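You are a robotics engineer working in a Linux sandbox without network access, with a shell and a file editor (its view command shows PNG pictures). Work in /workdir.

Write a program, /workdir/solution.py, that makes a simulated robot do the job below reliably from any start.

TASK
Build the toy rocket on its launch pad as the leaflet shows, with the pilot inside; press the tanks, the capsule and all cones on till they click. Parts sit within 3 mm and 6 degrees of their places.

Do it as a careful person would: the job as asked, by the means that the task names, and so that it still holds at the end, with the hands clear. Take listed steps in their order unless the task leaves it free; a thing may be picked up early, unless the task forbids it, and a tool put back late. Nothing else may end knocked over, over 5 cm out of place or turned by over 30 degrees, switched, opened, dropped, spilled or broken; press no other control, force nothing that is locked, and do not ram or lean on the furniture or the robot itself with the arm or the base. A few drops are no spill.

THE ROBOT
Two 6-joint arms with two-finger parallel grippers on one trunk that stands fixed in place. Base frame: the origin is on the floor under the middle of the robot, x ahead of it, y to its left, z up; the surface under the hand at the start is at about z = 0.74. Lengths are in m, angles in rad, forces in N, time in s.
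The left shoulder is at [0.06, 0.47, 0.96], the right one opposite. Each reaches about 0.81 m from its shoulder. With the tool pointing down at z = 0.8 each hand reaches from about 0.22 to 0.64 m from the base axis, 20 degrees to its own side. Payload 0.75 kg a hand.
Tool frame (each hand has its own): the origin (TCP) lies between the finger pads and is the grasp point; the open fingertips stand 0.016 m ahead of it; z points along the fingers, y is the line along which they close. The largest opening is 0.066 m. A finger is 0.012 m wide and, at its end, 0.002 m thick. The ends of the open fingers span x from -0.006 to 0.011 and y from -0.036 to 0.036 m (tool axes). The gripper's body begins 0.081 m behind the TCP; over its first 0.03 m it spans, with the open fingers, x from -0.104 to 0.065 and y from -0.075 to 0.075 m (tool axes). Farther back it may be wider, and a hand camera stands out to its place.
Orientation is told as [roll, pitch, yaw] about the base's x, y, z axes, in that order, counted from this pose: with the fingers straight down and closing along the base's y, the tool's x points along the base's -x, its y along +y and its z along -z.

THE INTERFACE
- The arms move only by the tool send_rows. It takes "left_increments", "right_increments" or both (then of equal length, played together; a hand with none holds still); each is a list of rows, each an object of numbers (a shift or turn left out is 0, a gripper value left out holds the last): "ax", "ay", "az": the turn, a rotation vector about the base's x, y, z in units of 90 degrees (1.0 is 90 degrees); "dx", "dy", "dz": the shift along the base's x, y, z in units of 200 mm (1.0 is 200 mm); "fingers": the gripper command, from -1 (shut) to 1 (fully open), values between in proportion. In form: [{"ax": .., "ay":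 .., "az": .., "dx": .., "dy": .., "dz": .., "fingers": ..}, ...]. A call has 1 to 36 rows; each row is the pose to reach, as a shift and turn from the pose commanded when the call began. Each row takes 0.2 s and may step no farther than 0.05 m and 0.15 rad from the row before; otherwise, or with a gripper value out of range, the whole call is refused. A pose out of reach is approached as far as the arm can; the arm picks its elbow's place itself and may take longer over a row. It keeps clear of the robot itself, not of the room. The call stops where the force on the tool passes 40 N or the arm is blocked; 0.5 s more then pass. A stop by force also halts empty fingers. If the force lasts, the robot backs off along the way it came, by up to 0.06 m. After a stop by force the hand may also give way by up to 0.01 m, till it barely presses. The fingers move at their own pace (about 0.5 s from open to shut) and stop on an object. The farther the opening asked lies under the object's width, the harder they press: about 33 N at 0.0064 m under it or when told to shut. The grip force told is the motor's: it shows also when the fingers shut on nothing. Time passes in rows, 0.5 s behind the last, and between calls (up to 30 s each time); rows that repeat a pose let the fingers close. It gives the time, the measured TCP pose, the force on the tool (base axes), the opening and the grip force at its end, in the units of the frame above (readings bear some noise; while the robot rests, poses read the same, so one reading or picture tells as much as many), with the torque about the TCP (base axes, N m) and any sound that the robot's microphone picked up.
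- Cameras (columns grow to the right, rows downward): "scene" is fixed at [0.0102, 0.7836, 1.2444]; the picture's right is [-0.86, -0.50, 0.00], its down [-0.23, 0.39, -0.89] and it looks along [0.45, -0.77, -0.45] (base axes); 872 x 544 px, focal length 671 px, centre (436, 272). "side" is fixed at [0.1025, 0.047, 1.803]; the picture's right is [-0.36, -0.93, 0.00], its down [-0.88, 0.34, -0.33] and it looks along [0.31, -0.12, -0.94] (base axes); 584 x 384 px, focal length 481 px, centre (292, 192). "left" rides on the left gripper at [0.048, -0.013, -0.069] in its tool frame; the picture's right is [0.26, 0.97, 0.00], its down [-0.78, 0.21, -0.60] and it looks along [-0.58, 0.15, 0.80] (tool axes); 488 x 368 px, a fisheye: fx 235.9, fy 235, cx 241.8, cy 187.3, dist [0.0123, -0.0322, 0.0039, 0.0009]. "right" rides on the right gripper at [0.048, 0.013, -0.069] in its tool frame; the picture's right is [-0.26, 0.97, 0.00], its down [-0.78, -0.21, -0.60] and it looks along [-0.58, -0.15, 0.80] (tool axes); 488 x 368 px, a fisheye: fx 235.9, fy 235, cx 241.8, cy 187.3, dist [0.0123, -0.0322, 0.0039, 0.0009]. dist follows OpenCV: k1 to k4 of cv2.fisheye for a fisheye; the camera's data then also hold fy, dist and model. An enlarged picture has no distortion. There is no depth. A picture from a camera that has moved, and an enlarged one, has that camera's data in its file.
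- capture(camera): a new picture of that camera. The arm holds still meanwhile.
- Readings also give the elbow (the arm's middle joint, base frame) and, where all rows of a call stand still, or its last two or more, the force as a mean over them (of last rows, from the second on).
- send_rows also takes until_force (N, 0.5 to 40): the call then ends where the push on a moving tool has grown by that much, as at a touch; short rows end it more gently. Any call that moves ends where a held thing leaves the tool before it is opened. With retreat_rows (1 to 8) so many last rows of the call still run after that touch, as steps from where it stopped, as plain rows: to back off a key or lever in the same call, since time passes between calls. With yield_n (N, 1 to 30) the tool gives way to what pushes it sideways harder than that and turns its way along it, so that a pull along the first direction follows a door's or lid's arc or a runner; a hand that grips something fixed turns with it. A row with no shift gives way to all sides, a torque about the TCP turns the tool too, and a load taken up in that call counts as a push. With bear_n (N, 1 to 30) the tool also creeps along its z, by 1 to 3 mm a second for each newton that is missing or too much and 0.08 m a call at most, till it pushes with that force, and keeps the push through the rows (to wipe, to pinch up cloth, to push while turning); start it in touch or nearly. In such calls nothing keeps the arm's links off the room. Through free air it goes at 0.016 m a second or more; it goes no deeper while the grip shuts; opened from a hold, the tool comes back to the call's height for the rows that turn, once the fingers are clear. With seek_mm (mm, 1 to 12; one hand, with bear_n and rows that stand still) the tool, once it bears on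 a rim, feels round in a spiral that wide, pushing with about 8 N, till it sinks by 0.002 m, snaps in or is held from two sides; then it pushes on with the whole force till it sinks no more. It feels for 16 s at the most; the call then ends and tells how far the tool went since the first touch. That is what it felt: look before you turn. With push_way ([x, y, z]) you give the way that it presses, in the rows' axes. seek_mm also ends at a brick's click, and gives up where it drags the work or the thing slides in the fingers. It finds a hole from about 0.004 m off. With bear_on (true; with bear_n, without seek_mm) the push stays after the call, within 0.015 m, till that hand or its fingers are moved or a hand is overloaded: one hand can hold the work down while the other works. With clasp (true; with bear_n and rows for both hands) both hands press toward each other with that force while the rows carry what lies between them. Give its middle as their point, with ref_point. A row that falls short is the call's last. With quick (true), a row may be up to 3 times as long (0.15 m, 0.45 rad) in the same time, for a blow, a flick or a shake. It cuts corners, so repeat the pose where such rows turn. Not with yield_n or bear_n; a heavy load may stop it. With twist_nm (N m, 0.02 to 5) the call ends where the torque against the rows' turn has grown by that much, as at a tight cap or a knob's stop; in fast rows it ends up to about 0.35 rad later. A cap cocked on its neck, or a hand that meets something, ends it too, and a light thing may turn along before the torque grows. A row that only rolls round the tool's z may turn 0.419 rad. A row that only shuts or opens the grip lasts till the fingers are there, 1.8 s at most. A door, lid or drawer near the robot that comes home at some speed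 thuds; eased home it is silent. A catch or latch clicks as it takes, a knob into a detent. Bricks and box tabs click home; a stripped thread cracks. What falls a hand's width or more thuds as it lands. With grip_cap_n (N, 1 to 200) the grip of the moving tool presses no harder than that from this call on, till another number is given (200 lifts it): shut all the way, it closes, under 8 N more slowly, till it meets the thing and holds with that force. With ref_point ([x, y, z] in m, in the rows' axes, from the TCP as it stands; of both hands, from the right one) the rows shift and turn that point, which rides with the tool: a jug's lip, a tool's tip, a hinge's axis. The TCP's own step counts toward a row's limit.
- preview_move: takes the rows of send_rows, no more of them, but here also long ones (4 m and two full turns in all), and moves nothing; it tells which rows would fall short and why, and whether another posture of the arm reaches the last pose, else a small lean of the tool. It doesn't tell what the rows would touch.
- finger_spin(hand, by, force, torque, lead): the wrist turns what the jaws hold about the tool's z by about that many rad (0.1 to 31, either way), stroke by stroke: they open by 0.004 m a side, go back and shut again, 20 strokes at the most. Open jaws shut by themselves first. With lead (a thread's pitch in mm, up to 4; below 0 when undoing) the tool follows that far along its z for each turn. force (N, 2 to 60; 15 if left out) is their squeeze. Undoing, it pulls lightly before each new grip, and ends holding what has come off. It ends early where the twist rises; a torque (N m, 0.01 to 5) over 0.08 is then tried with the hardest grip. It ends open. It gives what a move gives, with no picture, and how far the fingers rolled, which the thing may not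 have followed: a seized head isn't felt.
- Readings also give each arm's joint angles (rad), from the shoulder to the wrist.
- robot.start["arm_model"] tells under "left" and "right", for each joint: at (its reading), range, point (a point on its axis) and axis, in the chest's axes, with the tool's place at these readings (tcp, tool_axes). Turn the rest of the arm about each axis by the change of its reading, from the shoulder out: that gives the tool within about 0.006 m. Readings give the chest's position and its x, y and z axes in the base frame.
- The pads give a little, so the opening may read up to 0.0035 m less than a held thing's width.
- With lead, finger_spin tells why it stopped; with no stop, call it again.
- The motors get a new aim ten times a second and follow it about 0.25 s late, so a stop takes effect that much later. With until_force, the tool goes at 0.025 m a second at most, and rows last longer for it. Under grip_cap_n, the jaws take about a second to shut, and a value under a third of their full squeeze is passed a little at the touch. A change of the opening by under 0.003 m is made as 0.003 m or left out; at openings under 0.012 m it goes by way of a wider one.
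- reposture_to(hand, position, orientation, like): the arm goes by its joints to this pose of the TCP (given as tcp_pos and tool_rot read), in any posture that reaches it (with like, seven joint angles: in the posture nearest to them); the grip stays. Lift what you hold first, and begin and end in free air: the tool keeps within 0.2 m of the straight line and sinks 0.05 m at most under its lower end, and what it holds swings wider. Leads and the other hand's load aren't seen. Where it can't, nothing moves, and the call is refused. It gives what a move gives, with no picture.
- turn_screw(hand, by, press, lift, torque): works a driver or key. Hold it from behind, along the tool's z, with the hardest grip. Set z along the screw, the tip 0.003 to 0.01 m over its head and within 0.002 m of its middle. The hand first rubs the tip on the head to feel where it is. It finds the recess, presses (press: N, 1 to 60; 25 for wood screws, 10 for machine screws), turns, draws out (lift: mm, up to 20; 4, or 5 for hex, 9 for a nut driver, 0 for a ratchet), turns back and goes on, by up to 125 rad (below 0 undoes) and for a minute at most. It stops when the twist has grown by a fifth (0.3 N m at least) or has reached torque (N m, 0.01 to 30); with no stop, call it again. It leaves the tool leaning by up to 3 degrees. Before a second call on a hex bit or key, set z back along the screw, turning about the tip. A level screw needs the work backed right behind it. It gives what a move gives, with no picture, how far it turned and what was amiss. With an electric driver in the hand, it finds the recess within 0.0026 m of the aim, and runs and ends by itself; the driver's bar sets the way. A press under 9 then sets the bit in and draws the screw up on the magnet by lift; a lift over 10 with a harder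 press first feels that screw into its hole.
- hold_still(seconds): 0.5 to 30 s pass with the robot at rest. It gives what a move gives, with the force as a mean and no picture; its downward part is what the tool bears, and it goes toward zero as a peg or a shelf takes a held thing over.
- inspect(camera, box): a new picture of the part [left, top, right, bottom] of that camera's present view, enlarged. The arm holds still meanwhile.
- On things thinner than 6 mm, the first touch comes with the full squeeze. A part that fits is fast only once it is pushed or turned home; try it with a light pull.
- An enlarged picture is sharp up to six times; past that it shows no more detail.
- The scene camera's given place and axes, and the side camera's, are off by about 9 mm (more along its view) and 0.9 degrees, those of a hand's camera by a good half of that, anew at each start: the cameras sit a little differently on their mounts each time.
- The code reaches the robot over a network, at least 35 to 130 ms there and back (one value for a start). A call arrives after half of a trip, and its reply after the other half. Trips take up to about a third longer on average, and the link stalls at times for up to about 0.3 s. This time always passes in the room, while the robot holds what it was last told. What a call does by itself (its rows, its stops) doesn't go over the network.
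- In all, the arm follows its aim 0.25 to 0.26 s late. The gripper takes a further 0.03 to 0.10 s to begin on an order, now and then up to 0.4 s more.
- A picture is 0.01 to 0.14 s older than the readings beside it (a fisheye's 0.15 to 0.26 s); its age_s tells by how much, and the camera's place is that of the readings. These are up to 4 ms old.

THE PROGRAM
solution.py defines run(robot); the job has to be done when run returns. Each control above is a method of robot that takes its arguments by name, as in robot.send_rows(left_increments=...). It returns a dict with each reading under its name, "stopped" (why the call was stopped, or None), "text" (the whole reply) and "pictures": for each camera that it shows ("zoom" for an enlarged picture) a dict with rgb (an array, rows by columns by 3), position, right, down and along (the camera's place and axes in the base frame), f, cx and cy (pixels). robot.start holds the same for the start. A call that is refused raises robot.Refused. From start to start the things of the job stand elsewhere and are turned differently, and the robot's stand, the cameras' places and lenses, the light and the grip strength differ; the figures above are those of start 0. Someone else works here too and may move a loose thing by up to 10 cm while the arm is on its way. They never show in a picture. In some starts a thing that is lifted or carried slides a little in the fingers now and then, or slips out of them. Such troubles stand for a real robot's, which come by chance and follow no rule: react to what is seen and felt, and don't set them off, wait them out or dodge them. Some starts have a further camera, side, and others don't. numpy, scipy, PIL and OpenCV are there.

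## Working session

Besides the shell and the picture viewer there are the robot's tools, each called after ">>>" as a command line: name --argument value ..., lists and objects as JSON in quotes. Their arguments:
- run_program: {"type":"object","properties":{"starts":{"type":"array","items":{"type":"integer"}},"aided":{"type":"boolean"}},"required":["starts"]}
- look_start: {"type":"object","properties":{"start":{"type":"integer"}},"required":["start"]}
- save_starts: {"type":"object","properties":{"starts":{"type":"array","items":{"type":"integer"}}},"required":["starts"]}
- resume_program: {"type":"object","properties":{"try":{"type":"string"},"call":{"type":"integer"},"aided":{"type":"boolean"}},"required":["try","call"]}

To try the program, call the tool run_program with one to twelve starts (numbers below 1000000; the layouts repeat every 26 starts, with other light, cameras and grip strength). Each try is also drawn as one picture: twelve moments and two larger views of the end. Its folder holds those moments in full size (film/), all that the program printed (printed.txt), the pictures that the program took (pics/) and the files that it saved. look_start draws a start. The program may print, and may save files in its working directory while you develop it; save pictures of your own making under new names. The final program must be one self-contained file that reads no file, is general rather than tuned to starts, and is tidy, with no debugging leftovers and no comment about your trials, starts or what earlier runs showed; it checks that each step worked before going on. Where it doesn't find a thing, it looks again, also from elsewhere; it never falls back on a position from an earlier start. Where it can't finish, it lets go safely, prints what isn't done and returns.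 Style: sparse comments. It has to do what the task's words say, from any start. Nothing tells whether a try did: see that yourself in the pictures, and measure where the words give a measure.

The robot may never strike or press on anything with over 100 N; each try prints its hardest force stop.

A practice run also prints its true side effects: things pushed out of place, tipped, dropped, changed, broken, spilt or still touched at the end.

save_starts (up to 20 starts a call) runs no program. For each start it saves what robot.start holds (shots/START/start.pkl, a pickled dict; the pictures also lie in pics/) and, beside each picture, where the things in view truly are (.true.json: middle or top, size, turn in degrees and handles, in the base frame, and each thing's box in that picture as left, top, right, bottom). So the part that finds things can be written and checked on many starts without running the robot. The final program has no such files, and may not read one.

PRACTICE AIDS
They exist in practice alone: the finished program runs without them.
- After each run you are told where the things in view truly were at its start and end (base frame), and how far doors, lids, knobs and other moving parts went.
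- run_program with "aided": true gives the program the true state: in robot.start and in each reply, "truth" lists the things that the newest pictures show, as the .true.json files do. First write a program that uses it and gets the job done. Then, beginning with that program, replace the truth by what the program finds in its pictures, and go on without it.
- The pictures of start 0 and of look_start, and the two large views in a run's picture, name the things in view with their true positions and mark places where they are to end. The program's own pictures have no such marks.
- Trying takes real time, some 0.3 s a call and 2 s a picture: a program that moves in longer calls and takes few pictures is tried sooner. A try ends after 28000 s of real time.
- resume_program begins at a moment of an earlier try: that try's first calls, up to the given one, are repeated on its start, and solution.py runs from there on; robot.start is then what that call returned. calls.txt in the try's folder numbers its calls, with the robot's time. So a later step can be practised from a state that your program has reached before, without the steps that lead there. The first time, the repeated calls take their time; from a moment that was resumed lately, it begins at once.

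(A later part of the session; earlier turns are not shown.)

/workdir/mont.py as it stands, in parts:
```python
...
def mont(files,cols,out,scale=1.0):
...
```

View /workdir/v/a.png

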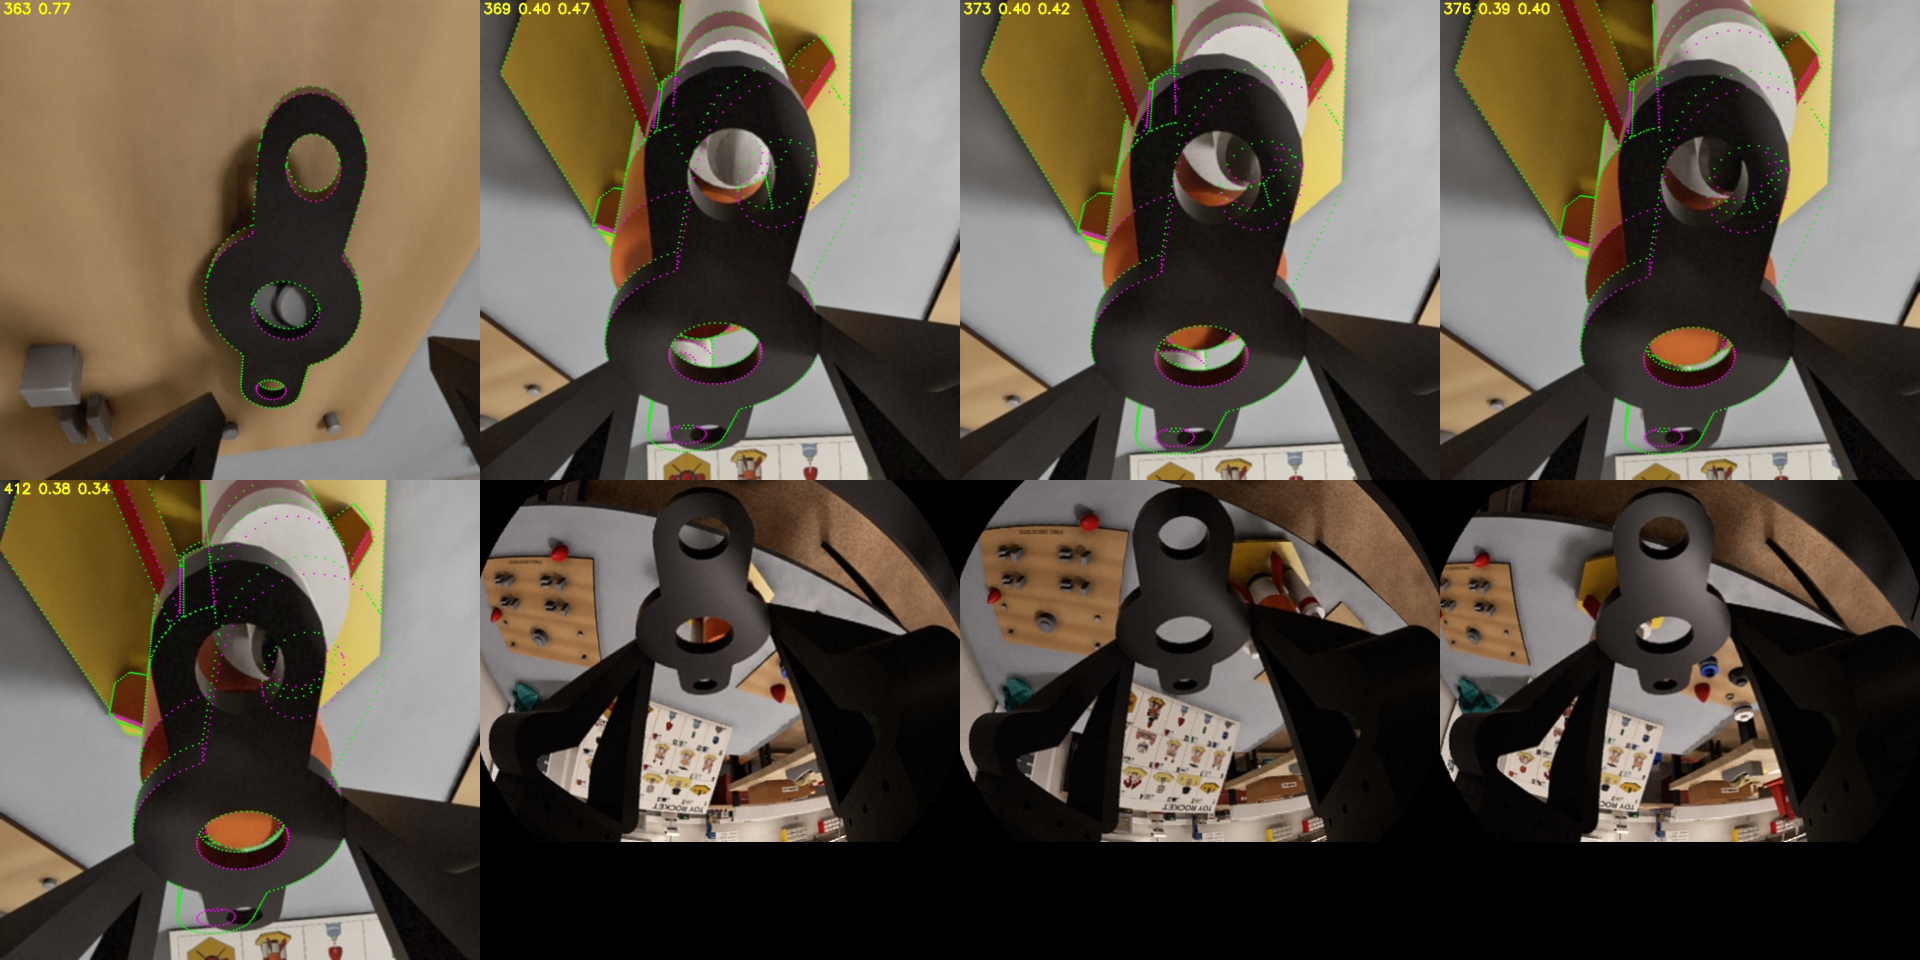

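```bash
cd /workdir; cat src/a_geom.py | sed -n 20,104p; awk '/== booster/{p=1} p' runs/041_start25/log.txt | cut -c1-170 | head -34;  awk '/== booster/{p=1} p' runs/041_start9/log.txt | cut -c1-170 | head -24; awk '/== cone/{p=1} p' runs/041_start5/log.txt | cut -c1-170 | head -48
```

```text
    return Rotation.from_matrix(R).as_rotvec()


def pose(R=None, p=(0, 0, 0)):
    T = np.eye(4)
    if R is not None:
        T[:3, :3] = R
    T[:3, 3] = p
    return T


def upright(p, yaw=0.0):
    return pose(rot([0, 0, yaw]), p)


def spun(yaw):
    return upright((0, 0, 0), yaw)


def raised(T, height):
    """T moved along its own z."""
    return T @ pose(None, height * UP)


def inv(T):
    return pose(T[:3, :3].T, -T[:3, :3].T @ T[:3, 3])


def apply(T, P):
    return np.asarray(P, float) @ T[:3, :3].T + T[:3, 3]


def shifted(T, d):
    return pose(T[:3, :3], T[:3, 3] + d)


def nudged(T, x):
    """T moved by x[:3] and turned by x[3:] about its own origin, in the outer frame's axes."""
    return pose(rot(x[3:]) @ T[:3, :3], T[:3, 3] + x[:3])


def turned(T, turn, point):
    """T turned by an outer rotation vector about a point of its own."""
    return pose(rot(turn) @ T[:3, :3], apply(T, point)) @ pose(None, -np.asarray(point))


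def gap(A, B):
    """The nudge that takes B to A."""
    return np.r_[A[:3, 3] - B[:3, 3], rvec(A[:3, :3] @ B[:3, :3].T)]


def norm(v):
    return float(np.linalg.norm(v))


def unit(v):
    v = np.asarray(v, float)
    return v / (np.linalg.norm(v, axis=-1, keepdims=True) + 1e-12)


def ortho(M):
    u, _, v = np.linalg.svd(M)
    return u @ v


def wrap(a, period=2 * np.pi):
    return (a + period / 2) % period - period / 2


def heading(v):
    return float(np.arctan2(v[1], v[0]))


def level(a):
    return np.array([np.cos(a), np.sin(a), 0.0])


def swing(a, b):
    """The least turn that takes direction a to direction b."""
    c = np.cross(a, b)
    return rot(unit(c) * np.arctan2(norm(c), np.dot(a, b)))


def lean(T):
    return float(np.arccos(np.clip(T[2, 2], -1, 1)))
== booster call 359 cpu 109 wall 980 mem 257
     spare 22.6 0.026000000000000002 usual 737.6 [[0.021, -0.181, 0.983, 0.686], [-0.294, -0.941, -0.167, -0.262], [0.956, -0.285, -0.073, 0.76]]
     HOLD [0.    0.    0.055]
     sight booster 0.80 [ 3.7  0.6  2.1 -0.1 -0.6 -0.2]
     sight booster 0.84 [ 1.4  2.1  0.9 -0.  -0.1 -0.1]
     sight booster 0.82 [-0.2 -0.2 -0.2 -0.  -0.1 -0. ]
     miss [-0.2  0.3  1. ] True
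     sight booster 0.69 [ 0.5 -0.5 -0.1 -0.1 -0.3  0. ]
     miss [-3.1  9.8  1.8] False
Trouble: the fingers do not get round the booster.
     spare 27.6 0.026000000000000002 usual 722.2 [[0.0, -0.18, 0.984, 0.691], [-0.29, -0.941, -0.172, -0.26], [0.957, -0.285, -0.052, 0.763]]
     HOLD [0.    0.    0.055]
     sight booster 0.85 [-0.5  0.6 -0.5  0.1  0.4  0. ]
     sight booster 0.80 [ 0.2  0.1  1.  -0.  -0.1 -0.1]
     miss [-2.2  1.4  1.4] True
     sight booster 0.84 [ 0.2 -0.3 -0.2 -0.  -0.1  0. ]
     miss [-0.7 -0.2 -0.4] True
     sight booster 0.71 [ 0.1 -0.4 -0.2 -0.  -0.1  0.1]
     miss [-2.4 10.1  1.2] False
Trouble: the fingers do not get round the booster.
     spare 30.3 0.026000000000000002 usual 726.6 [[0.003, -0.181, 0.984, 0.691], [-0.291, -0.941, -0.172, -0.26], [0.957, -0.285, -0.055, 0.763]]
     HOLD [0.    0.    0.055]
     sight booster 0.81 [-1.3 -1.2 -0.   0.1  0.3  0.1]
     sight booster 0.79 [-0.2 -0.5 -0.2 -0.  -0.1 -0.1]
     miss [-1.2 -0.1 -0.4] True
     sight booster 0.68 [ 0.5 -0.4 -0.5 -0.  -0.1 -0.1]
     miss [-1.1 -9.2 -0.3] False
Trouble: the fingers do not get round the booster.
     spare 32.6 0.026000000000000002 usual 732.2 [[0.005, -0.183, 0.983, 0.69], [-0.291, -0.941, -0.173, -0.262], [0.957, -0.285, -0.057, 0.762]]
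     HOLD [0.    0.    0.055]
     sight booster 0.81 [-0.6  0.8  0.6  0.   0.2  0. ]
     sight booster 0.80 [ 0.  -0.5 -0.3 -0.  -0.1 -0. ]
     miss [-0.7  1.2 -0.8] True
     sight booster 0.69 [ 0.6 -0.2 -0.2 -0.  -0.1 -0. ]
== booster call 327 cpu 112 wall 827 mem 251
     spare 111.9 0.026000000000000002 usual 652.4 [[-0.13, -0.434, -0.891, 0.765], [0.403, 0.798, -0.448, -0.572], [0.906, -0.418, 0.072, 0.756]]
     HOLD [0.    0.    0.055]
     sight booster 0.79 [ 1.9  0.4 -1.9  2.4 -3.3  8.5]
     sight booster 0.78 [ 0.3 -0.1  0.5  0.2 -0.2  0. ]
     sight booster 0.79 [ 0.1  0.2 -0.2 -0.   0.  -0. ]
     sight booster 0.79 [ 0.3 -0.2  0.1  0.  -0.   0. ]
     sight booster 0.62 [ 0.6  0.2  0.2  0.  -0.  -0. ]
     miss [29.5 12.9 -5. ] True
     sight booster 0.60 [-0.4 -0.1 -0.1 -0.   0.  -0.1]
     miss [26.7  8.3 -8. ] True
     sight booster 0.63 [ 0.1 -0.1  0.2  0.  -0.   0. ]
     miss [28.6 10.4 -6.7] True
     sight booster 0.63 [-0.1  0.1 -0.2 -0.   0.   0. ]
     miss [28.7 10.1 -6.4] True
     sight booster 0.57 [-0.5  0.1 -0.1  0.  -0.  -0.1]
     miss [ 35.6   7.4 -33.7] False
Trouble: the fingers do not get round the booster.
     spare 161.7 0.026000000000000002 usual 1081.2 [[-0.242, -0.522, -0.818, 0.767], [0.336, 0.746, -0.575, -0.572], [0.91, -0.414, -0.005, 0.755]]
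     HOLD [0.    0.    0.055]
     sight booster 0.79 [ 0.8 -0.2 -0.1  0.  -0.1  0.2]
     sight booster 0.79 [-0.8  0.1 -0.2 -0.1  0.1 -0.1]
     sight booster 0.79 [ 0.3 -0.2  0.5  0.1 -0.1  0. ]
     sight booster 0.79 [-0.2  0.2 -0.6 -0.   0.1 -0. ]
== cone call 449 cpu 141 wall 1238 mem 263
     spare 3.7 0.026000000000000002 usual 134.6 [[0.995, 0.077, 0.055, 0.421], [-0.027, -0.331, 0.943, -0.446], [0.091, -0.94, -0.328, 0.757]]
     HOLD [0.    0.    0.011]
     sight cone 0.80 [ 2.1  1.7 -2.4  0.3 -0.1 -0.2]
     sight cone 0.70 [ 0.1 -0.   0.9  0.1 -0.   0. ]
     miss [-1.2  0.6  0.3] True
     sight cone 0.61 [-0.3  0.   0.7  0.1 -0.   0. ]
     miss [1.2 4.4 2.3] False
     miss [1.2 4.4 2.3] False
     sight cone 0.64 [-0.   0.1 -0.1 -0.1 -0.  -0. ]
     miss [-0.3 -0.4 -1.8] False
     sight cone 0.63 [-0.2 -0.2  0.3  0.1 -0.  -0. ]
     miss [-0.  -0.6  0.1] False
     width 24.9 of 26
     sight cone 0.65 [ 0.8  0.8  0.6 -0.1  0.2  0.7]
     meeting [0.3295 0.0508 0.9767] 6 clash [3.1001324268575803] [  43.   44.   79.   99.   82. -123.] [-56.  18.  78.  -4.  68.   0.]
     sight cone 0.69 [ 1.1 -2.1 -4.6  0.4  0.5  0. ]
     sight cone 0.57 [ 0.2  0.   0.6 -0.3 -0.1  0. ]
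     sight cone 0.61 [ 0.1  0.2 -0.1  0.1  0.3  0. ]
     miss [-1.1 -0.   0. ] True
     sight cone 0.65 [ 0.   0.5  0.2  0.  -0.1 -0. ]
     miss [-0.9 -0.6 -0.4] False
     miss [-0.9 -0.6 -0.4] False
     width 40.0 of 26
Trouble: the fingers did not close on the cone.
     spare 7.8 0.026000000000000002 usual 143.9 [[0.996, 0.078, 0.048, 0.482], [-0.02, -0.322, 0.946, -0.398], [0.089, -0.943, -0.319, 0.758]]
     HOLD [0.    0.    0.011]
     sight cone 0.80 [ 5.   0.8 -2.2  0.   1.1  3.4]
     sight cone 0.71 [-0.  -0.1  0.3 -0.3  0.3  0.9]
     miss [-0.6 -0.3 -0.5] True
     sight cone 0.70 [-0.4 -0.1  0.   0.  -0.  -0. ]
     miss [0.8 0.9 0.2] False
     miss [0.8 0.9 0.2] False
     width 24.6 of 26
     sight cone 0.69 [0.8 0.2 1.1 0.1 0.1 0.2]
     meeting [0.3309 0.0485 0.9767] 8 clash [3.0461181593302378] [  43.   44.   80.  100.   82. -123.] [-56.  18.  78.  -4.  68.   0.]
     sight cone 0.78 [ 0.8 -2.8 -5.1  0.1  0.2 -0. ]
     sight cone 0.75 [ 0.1 -0.1  0.2 -0.   0.1 -0. ]
     sight cone 0.74 [-0.2  0.2 -0.4 -0.   0.1 -0. ]
     miss [ 0.4 -0.1 -0.9] True
     sight cone 0.63 [ 0.3  0.2 -0.1  0.1  0.1 -0. ]
     miss [-1.  -0.8 -1.3] False
     miss [-1.  -0.8 -1.3] False
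     width 40.6 of 26
Trouble: the fingers did not close on the cone.
     spare 12.0 0.026000000000000002 usual 147.3 [[0.996, 0.078, -0.034, 0.484], [0.058, -0.319, 0.946, -0.398], [0.063, -0.944, -0.323, 0.758]]
     HOLD [0.    0.    0.011]
     sight cone 0.81 [-5.6 -1.1 -2.3  0.2 -0.7 -2.1]
```

```bash
cd /workdir; awk '/== capsule/{p=1} p' runs/041_start22/log.txt | cut -c1-200 | head -50; ls runs/041_start22/ov/*.jpg | xargs -n1 basename | awk '$1>"0546"' | tr '\n' ' '; echo; ls runs/041_start5/ov/*.jpg | xargs -n1 basename | awk '$1>"0449" && $1<"0500"' | tr '\n' ' '
```

```text
== capsule call 546 cpu 186 wall 1508 mem 275
     sight pilot 0.68 [ 2.6 -1.7 -5.4  0.5  0.5  0. ]
     sight pilot 0.67 [ 0.   5.3  0.4 -0.5  0.5  0. ]
     sight pilot 0.67 [ 0.1  0.  -0.   0.2  0.1 -0. ]
     sight pilot 0.61 [ 0.1 -0.4  1.  -0.  -0.2  0. ]
     miss [0.7 0.6 1.2] False
     width 13.3 of 15
DROPPED ['pilot', 'here', 0.35] [0.6382 0.3149 0.7431] [0.6333 0.3199 0.8148]
Trouble: dropped on purpose.
     fallen [(0.41, array([0.612, 0.246, 0.761]), 0), (0.62, array([0.609, 0.249, 0.76 ]), 149), (0.59, array([0.61 , 0.249, 0.759]), 154), (0.56, array([0.621, 0.248, 0.75 ]), 114)]
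     spare 0.1 0.015 usual 493.6 [[-0.665, 0.661, 0.348, 0.603], [0.744, 0.548, 0.382, 0.243], [0.061, 0.513, -0.856, 0.774]]
     HOLD [0.    0.    0.007]
     sight pilot 0.43 [  5.9   8.4  -3.7 -21.    4.4   1.1]
Trouble: the pilot is not where it was.
     fallen [(0.41, array([0.612, 0.246, 0.761]), 0), (0.63, array([0.61 , 0.25 , 0.759]), 157), (0.63, array([0.609, 0.249, 0.76 ]), 148), (0.59, array([0.622, 0.248, 0.75 ]), 114)]
     spare 0.0 0.015 usual 535.9 [[-0.659, 0.701, 0.272, 0.606], [0.751, 0.593, 0.289, 0.245], [0.042, 0.395, -0.918, 0.774]]
     HOLD [0.    0.    0.007]
     sight pilot 0.44 [ -1.2   5.9   0.7 -12.1  -2.5  -4.3]
Trouble: the pilot is not where it was.
     fallen [(0.4, array([0.612, 0.246, 0.761]), 0), (0.63, array([0.611, 0.25 , 0.758]), 154), (0.61, array([0.611, 0.249, 0.758]), 151), (0.53, array([0.622, 0.247, 0.75 ]), 113)]
     spare 0.2 0.015 usual 533.5 [[0.91, -0.067, 0.41, 0.604], [-0.212, -0.924, 0.319, 0.244], [0.357, -0.377, -0.854, 0.771]]
     HOLD [0.    0.    0.007]
     sight pilot 0.45 [  6.1  10.    0.4 -21.6  15.   -8.5]
     sight pilot 0.27 [-0.4 -5.2 -5.5 20.  -4.9  1.7]
Trouble: the pilot is not where it was.
     fallen [(0.44, array([0.612, 0.246, 0.761]), 0), (0.6, array([0.61 , 0.249, 0.758]), 149), (0.6, array([0.61 , 0.248, 0.76 ]), 148), (0.58, array([0.622, 0.247, 0.75 ]), 114)]
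     spare 0.2 0.015 usual 539.2 [[-0.642, 0.648, 0.411, 0.603], [0.766, 0.564, 0.307, 0.244], [-0.033, 0.512, -0.859, 0.772]]
     HOLD [0.    0.    0.007]
     sight pilot 0.45 [  6.8   9.3  -0.5 -20.6  14.6  -7.7]
     sight pilot 0.50 [ -1.1   0.7 -13.1 -11.8 -14.4  -0.2]
     sight pilot 0.39 [ -3.4   6.1   8.2 -18.8   0.4  -0.8]
     sight pilot 0.47 [ -1.9   0.2  -3.   -5.8 -14.1   0.6]
     sight pilot 0.24 [ 2.3 -0.4  0.1 -0.2  0.3 -0.5]
Trouble: the pilot is not where it was.
     fallen [(0.43, array([0.612, 0.246, 0.761]), 0), (0.6, array([0.61 , 0.249, 0.759]), 145), (0.61, array([0.61 , 0.249, 0.76 ]), 152), (0.57, array([0.622, 0.248, 0.75 ]), 112)]
     spare 0.1 0.015 usual 508.8 [[0.346, -0.884, 0.315, 0.605], [-0.907, -0.229, 0.353, 0.244], [-0.24, -0.408, -0.881, 0.773]]
     HOLD [0.    0.    0.007]
     sight pilot 0.41 [  4.2   7.3  -3.7 -17.8   2.    0.9]
Trouble: the pilot is not where it was.
     fallen [(0.36, array([0.609, 0.243, 0.761]), 0), (0.61, array([0.619, 0.248, 0.753]), 118), (0.57, array([0.622, 0.248, 0.751]), 107), (0.49, array([0.63 , 0.245, 0.746]), 64)]
     spare 0.6 0.015 usual 605.6 [[0.474, 0.003, 0.881, 0.605], [0.186, -0.978, -0.096, 0.249], [0.861, 0.209, -0.464, 0.76]]
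     HOLD [0.    0.    0.007]
     sight pilot 0.66 [  2.9   5.5  -9.2 -16.4 -22.6 -10.2]
     sight pilot 0.59 [-0.1 -0.1  0.1  0.   0.1 -0.3]
     sight pilot 0.56 [ 0.9  0.  -1.1 -0.4 -1.1 -0.3]
     miss [ 0.9  0.4 -0.1] True
     sight pilot 0.52 [-0.6 -0.3  1.3  0.1  0.2  0.2]
     miss [ 0.2 -2.9 -1.7] False
     miss [ 0.2 -2.9 -1.7] False
     sight pilot 0.55 [ 0.   0.2 -0.1 -0.   0.  -0.1]
0546.jpg 0548.jpg 0550.jpg 0552.jpg 0554.jpg 0570.jpg 0572.jpg 0581.jpg 0583.jpg 0592.jpg 0594.jpg 0596.jpg 0605.jpg 0607.jpg 0609.jpg 0611.jpg 0613.jpg 0615.jpg 0624.jpg 0626.jpg 0635.jpg 0637.jpg 0639.jpg 0641.jpg 0647.jpg 0649.jpg 0652.jpg 0657.jpg 0659.jpg 0661.jpg 0667.jpg 0669.jpg 0675.jpg 0677.jpg 0680.jpg 0683.jpg 0688.jpg 0691.jpg 0693.jpg 0695.jpg 0699.jpg 0701.jpg 0703.jpg 0706.jpg 0709.jpg 0717.jpg 
0449.jpg 0451.jpg 0453.jpg 0459.jpg 0461.jpg 0463.jpg 0466.jpg 0470.jpg 0472.jpg 0474.jpg 0480.jpg 0492.jpg 0494.jpg 
```

```bash
cd /workdir; python - <<'E'
from mont import mont
import cv2
fs=[f'runs/041_start22/ov/{n:04d}.jpg' for n in (572,583,594,607,609,626,637,639)]+[f'runs/041_start5/ov/{n:04d}.jpg' for n in (466,470,474,480)]
ims=[cv2.imread(f) for f in fs]; ims=[cv2.resize(i,None,fx=400/max(i.shape[:2]),fy=400/max(i.shape[:2]),interpolation=cv2.INTER_AREA) for i in ims]
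mont(ims,4,'v/a.png',1)
E
grep -n -A4 '"pilot"' src/c_models.py
```

```text
64:    "pilot": Shape(Lathe([(0, 0, GREEN), (7.7, 0, GREEN), (7.7, 16.2, GREEN), (5.1, 19.2, GREEN), (7.65, 21.8, GREEN),
65-                          (7.65, 23.2, WOOD), (7.65, 27.3, GREEN), (7.65, 28.4, GREEN), (4.1, 31.6, GREEN),
66-                          (0, 31.6, GREEN)])),
67-    "nose": ogive(19, 42.3, 1.8),
68-}
```

View /workdir/v/a.png

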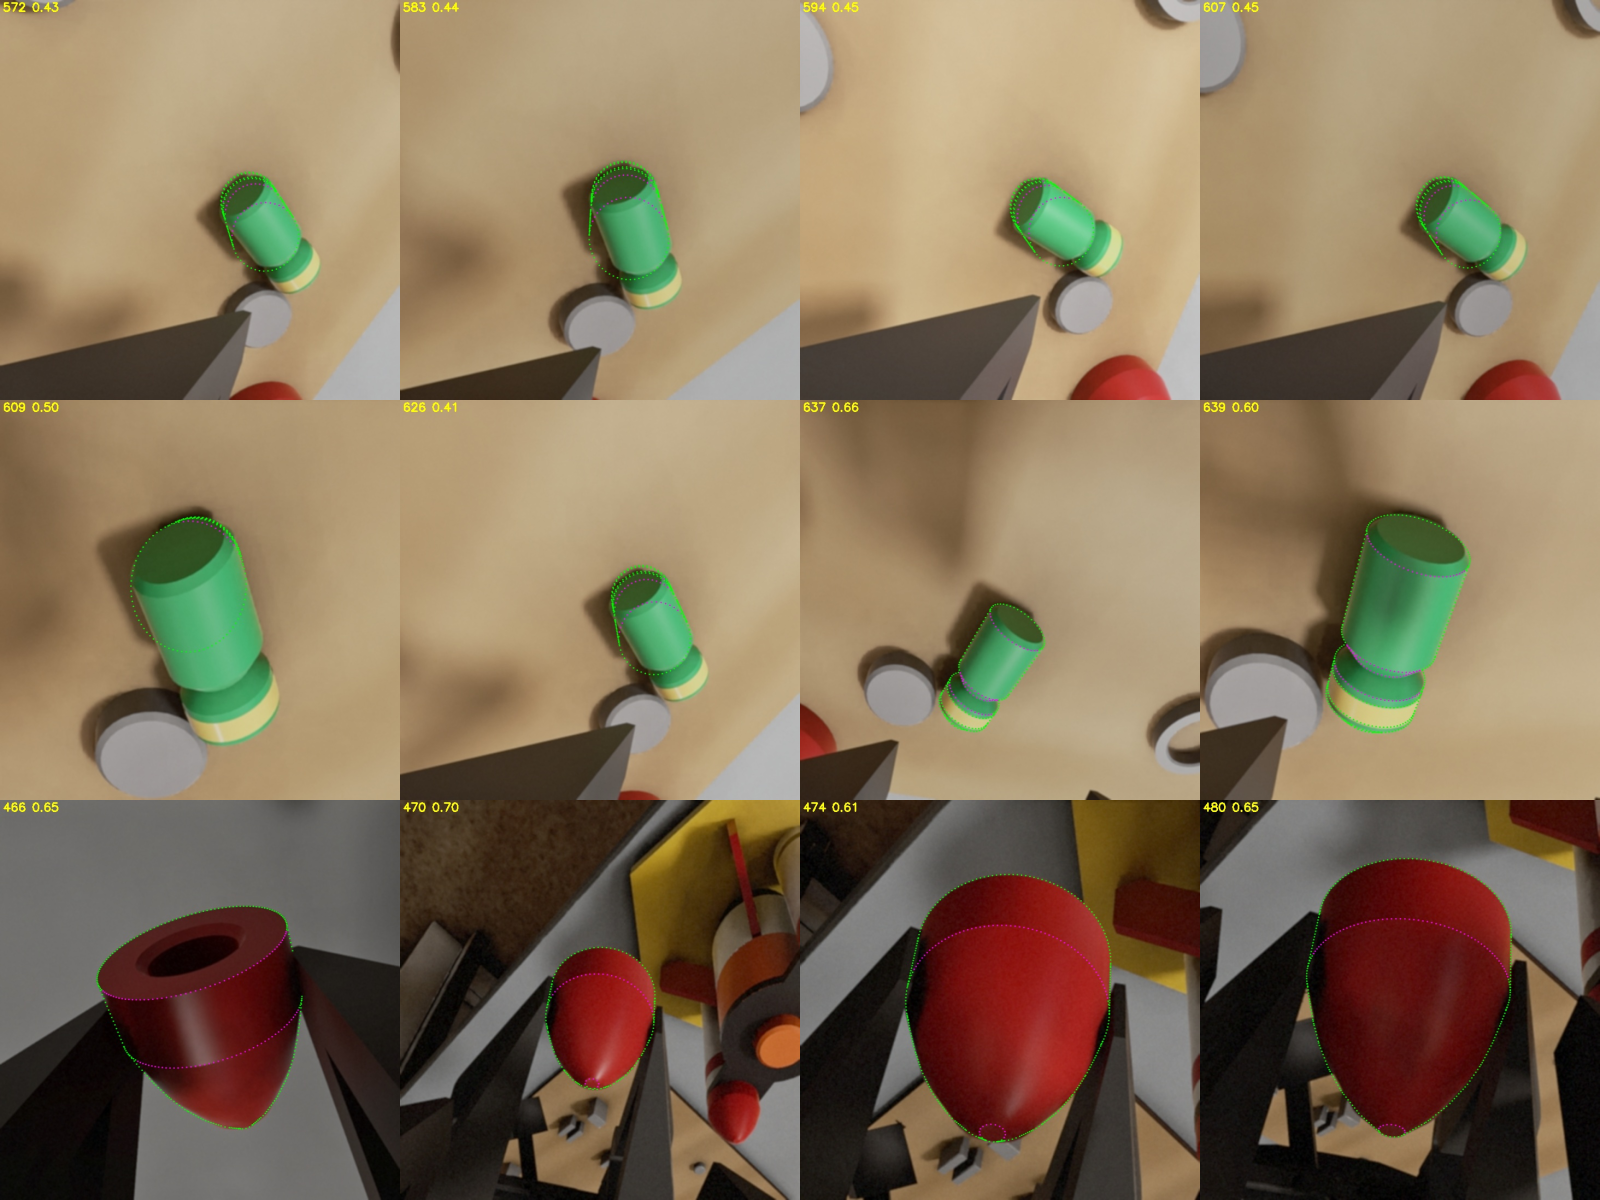

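```bash
cd /workdir; cat dev/t_fall.py dev/t_fall5.py; grep -B6 -A3 "held thing left" runs/033_start13/log.txt | cut -c1-120; sed -n 1,14p src/a_geom.py; grep -n "corners\|middle" src/b_shapes.py; cat dev/wrap.py
```

```text
from dbg import *
def pictures(run,side,last=4,skip=0):
    fs=sorted(glob.glob(f'/workdir/runs/{run}/pics/*_{side}.json'),key=lambda f:int(os.path.basename(f).split('_')[0]))
    out=[]
    for f in fs[len(fs)-last-skip:len(fs)-skip]:
        j=json.load(open(f)); j['rgb']=cv2.imread(f[:-4]+'png')[...,::-1].copy(); out.append(j)
    return out
def case(run,side='right',skip=0):
    job=load(sorted(glob.glob(f'/workdir/runs/{run}/ck_*.pkl'),key=lambda f:int(f.split('_')[-1][:-4]))[-1]); arm=job.arms[side]; vs=[]
    for pic in pictures(run,side,4,skip):
        v=View(pic,arm.gain); v.q=arm.chain.inverse(v.told@inv(arm.mount)); v.arm,v.width=arm,OPEN; vs.append(arm.placed(v))
    return job,arm,vs
def crops(vs,shape,T,r=45,k=4):
    out=[]
    for v in vs:
        im=draw(v,[(shape,v.C@T)],k=k,others=[(v.hand[0],v.C@v.hand[1])]); u,w=(v.project(apply(v.C@T,shape.middle)[None])[0]*k).astype(int)
        out.append(np.pad(im,((2*r*k,)*2,(2*r*k,)*2,(0,0)))[max(w+r*k,0):,max(u+r*k,0):][:2*r*k,:2*r*k])
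    return np.hstack([cv2.resize(o,(360,360)) if o.size else np.zeros((360,360,3),'u1') for o in out])
if __name__=='__main__':
  rows=[]
  for run,skip in (('030_start44',0),('029_start17',0)):
    job,arm,vs=case(run,skip=skip)
    print(json.load(open(sorted(glob.glob(f'/workdir/runs/{run}/pics/*.json'))[-1])).keys(), len(vs))
    kind=KINDS['fin']; shape=kind.shape; sv=Survey(vs); grid=Survey.grid(0.)
    x,y,_=np.moveaxis(grid-job.origin,-1,0)
    region=(np.abs(x+.04)<.25)&(np.abs(y*arm.sign-.29)<.27)
    for p,r in [(job.pad,.075)]+[(p,.02) for p in job.loose if p.kind is not kind]: region&=np.linalg.norm((grid-p.middle())[...,:2],axis=-1)>r
    st=[pose(about_z(h)@rot([s*np.pi/2,0,0]),[0,0,.008])@pose(None,-shape.middle) for h in np.arange(12)*30*DEG for s in(-1,1)]
    t=time.time(); c=sv.find(shape,kind.colour,st,region,4); print(time.time()-t,[apply(T,shape.middle).round(3) for T in c])
    views=[(v,v.C,[v.hand]) for v in vs]
    mid=apply(c[0],shape.middle); t=time.time()
    leans=[np.zeros(3)]+[.45*level(a) for a in np.arange(4)*np.pi/2]
    starts=[pose(rot(l)@S[:3,:3],mid)@pose(None,-shape.middle) for S in st for l in leans]
    fits=sorted((Fit(shape,T,views,T,spread(T,.008,.25,.25),(6,4,3)) for T in starts),key=lambda f:-f.score); print(time.time()-t)
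    for f in fits[:6]: print(round(f.score,2),round(f.count),apply(f.T,shape.middle).round(3),f.T[:3,0].round(2),f.T[:3,1].round(2))
    rows.append(crops(vs,shape,fits[0].T))
  cv2.imwrite('/workdir/v/a.png',np.vstack(rows))
from dbg import *
for n in (637,639,650,652,663,665):
    v,fits,_=reload_view('034_start19',n); shape=SHAPES['pilot']; T=fits['pilot']; d=norm((v.C@T)[:3,3])
    for first in ((28,14),(60,30,14)):
        t=time.time(); f=tumbled([(v,v.C,[v.hand])],shape,T,first)
        print(n,round(v.picture['f']/d/1000,1),first,round(time.time()-t),round(f.score,2),f.count,apply(f.T,shape.middle).round(3),round(lean(f.T)/DEG))
== pad call 45 cpu 26 wall 182 mem 255
     sight bell 0.73 [-2.4  0.6  3.9 -0.3  0.2 -0. ]
     sight bell 0.69 [ 0.  -0.6  0.1 -0.5 -0.1  0. ]
     sight bell 0.70 [-0.1  0.4  0.3 -0.  -0.1  0. ]
     sight bell 0.70 [ 0.3  0.3  0.4  0.  -0.   0. ]
     width 33.0 of 34
   [56 send_rows] stopped in row 5 (left hand): the held thing left the tool; the commanded pose is now the measured one
Trouble: the left arm stopped in row 5 (left hand): the held thing left the tool; the commanded pose is now the measured
     sight bell 0.70 [-2.2  0.1  4.5 -0.5  1.  -0.2]
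     sight bell 0.70 [-0.2  0.3  0.6 -0.2 -0.   0. ]
     width 33.0 of 34
import functools
import itertools

import cv2
import numpy as np
from scipy.optimize import least_squares, linear_sum_assignment
from scipy.spatial import ConvexHull, cKDTree
from scipy.spatial.transform import Rotation

MM = 0.001
UP = np.array([0.0, 0.0, 1.0])
DEG = np.pi / 180


29:        self.corners = np.array([[r * np.cos(a), r * np.sin(a), z] for r, z in rz
81:        self.corners = np.array(points, float) * MM
83:        hull = ConvexHull(self.corners)
104:        return along_lines(self.corners[lines[:, 0]], self.corners[lines[:, 1]], step)
117:        self.corners = np.vstack([np.c_[self.a, np.full(len(self.a), z)] for z in self.z])
151:        self.corners = apply(T, shape.corners)
166:            middle = (s.corners.min(0) + s.corners.max(0)) / 2
167:            self.balls.append((middle, 1.05 * np.linalg.norm(s.corners - middle, axis=1).max()))
168:        corners = np.vstack([s.corners for s in solids])
169:        self.corners = corners[ConvexHull(corners).vertices]
170:        self.middle = (corners.min(0) + corners.max(0)) / 2
171:        self.radius = np.linalg.norm(corners - self.middle, axis=1).max()
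176:        for solid, (middle, radius) in zip(self.solids, self.balls):
177:            to = middle - eye
import re,time
class Logged:
    """dev wrapper: counts calls, prints unusual reply text"""
    STD=re.compile(r'^(clock|left_|right_|chest|(left|right) joints allow|stops so far)')
    def __init__(s,robot,n=0): s.r=robot; s.start=robot.start; s.Refused=robot.Refused; s.n=n; s.t=0; s.quiet=False
    def __getattr__(s,k):
        if k.startswith('__') or k=='r': raise AttributeError(k)
        f=getattr(s.r,k)
        def call(**kw):
            t=time.time(); s.n+=1; r=f(**kw); s.t+=time.time()-t
            if k not in('capture','inspect'):
                x=[l for l in r['text'].split('\n') if l.strip() and not s.STD.match(l)]
                if x: print(f'   [{s.n} {k}]',' | '.join(x)[:300])
            return r
        return call
```

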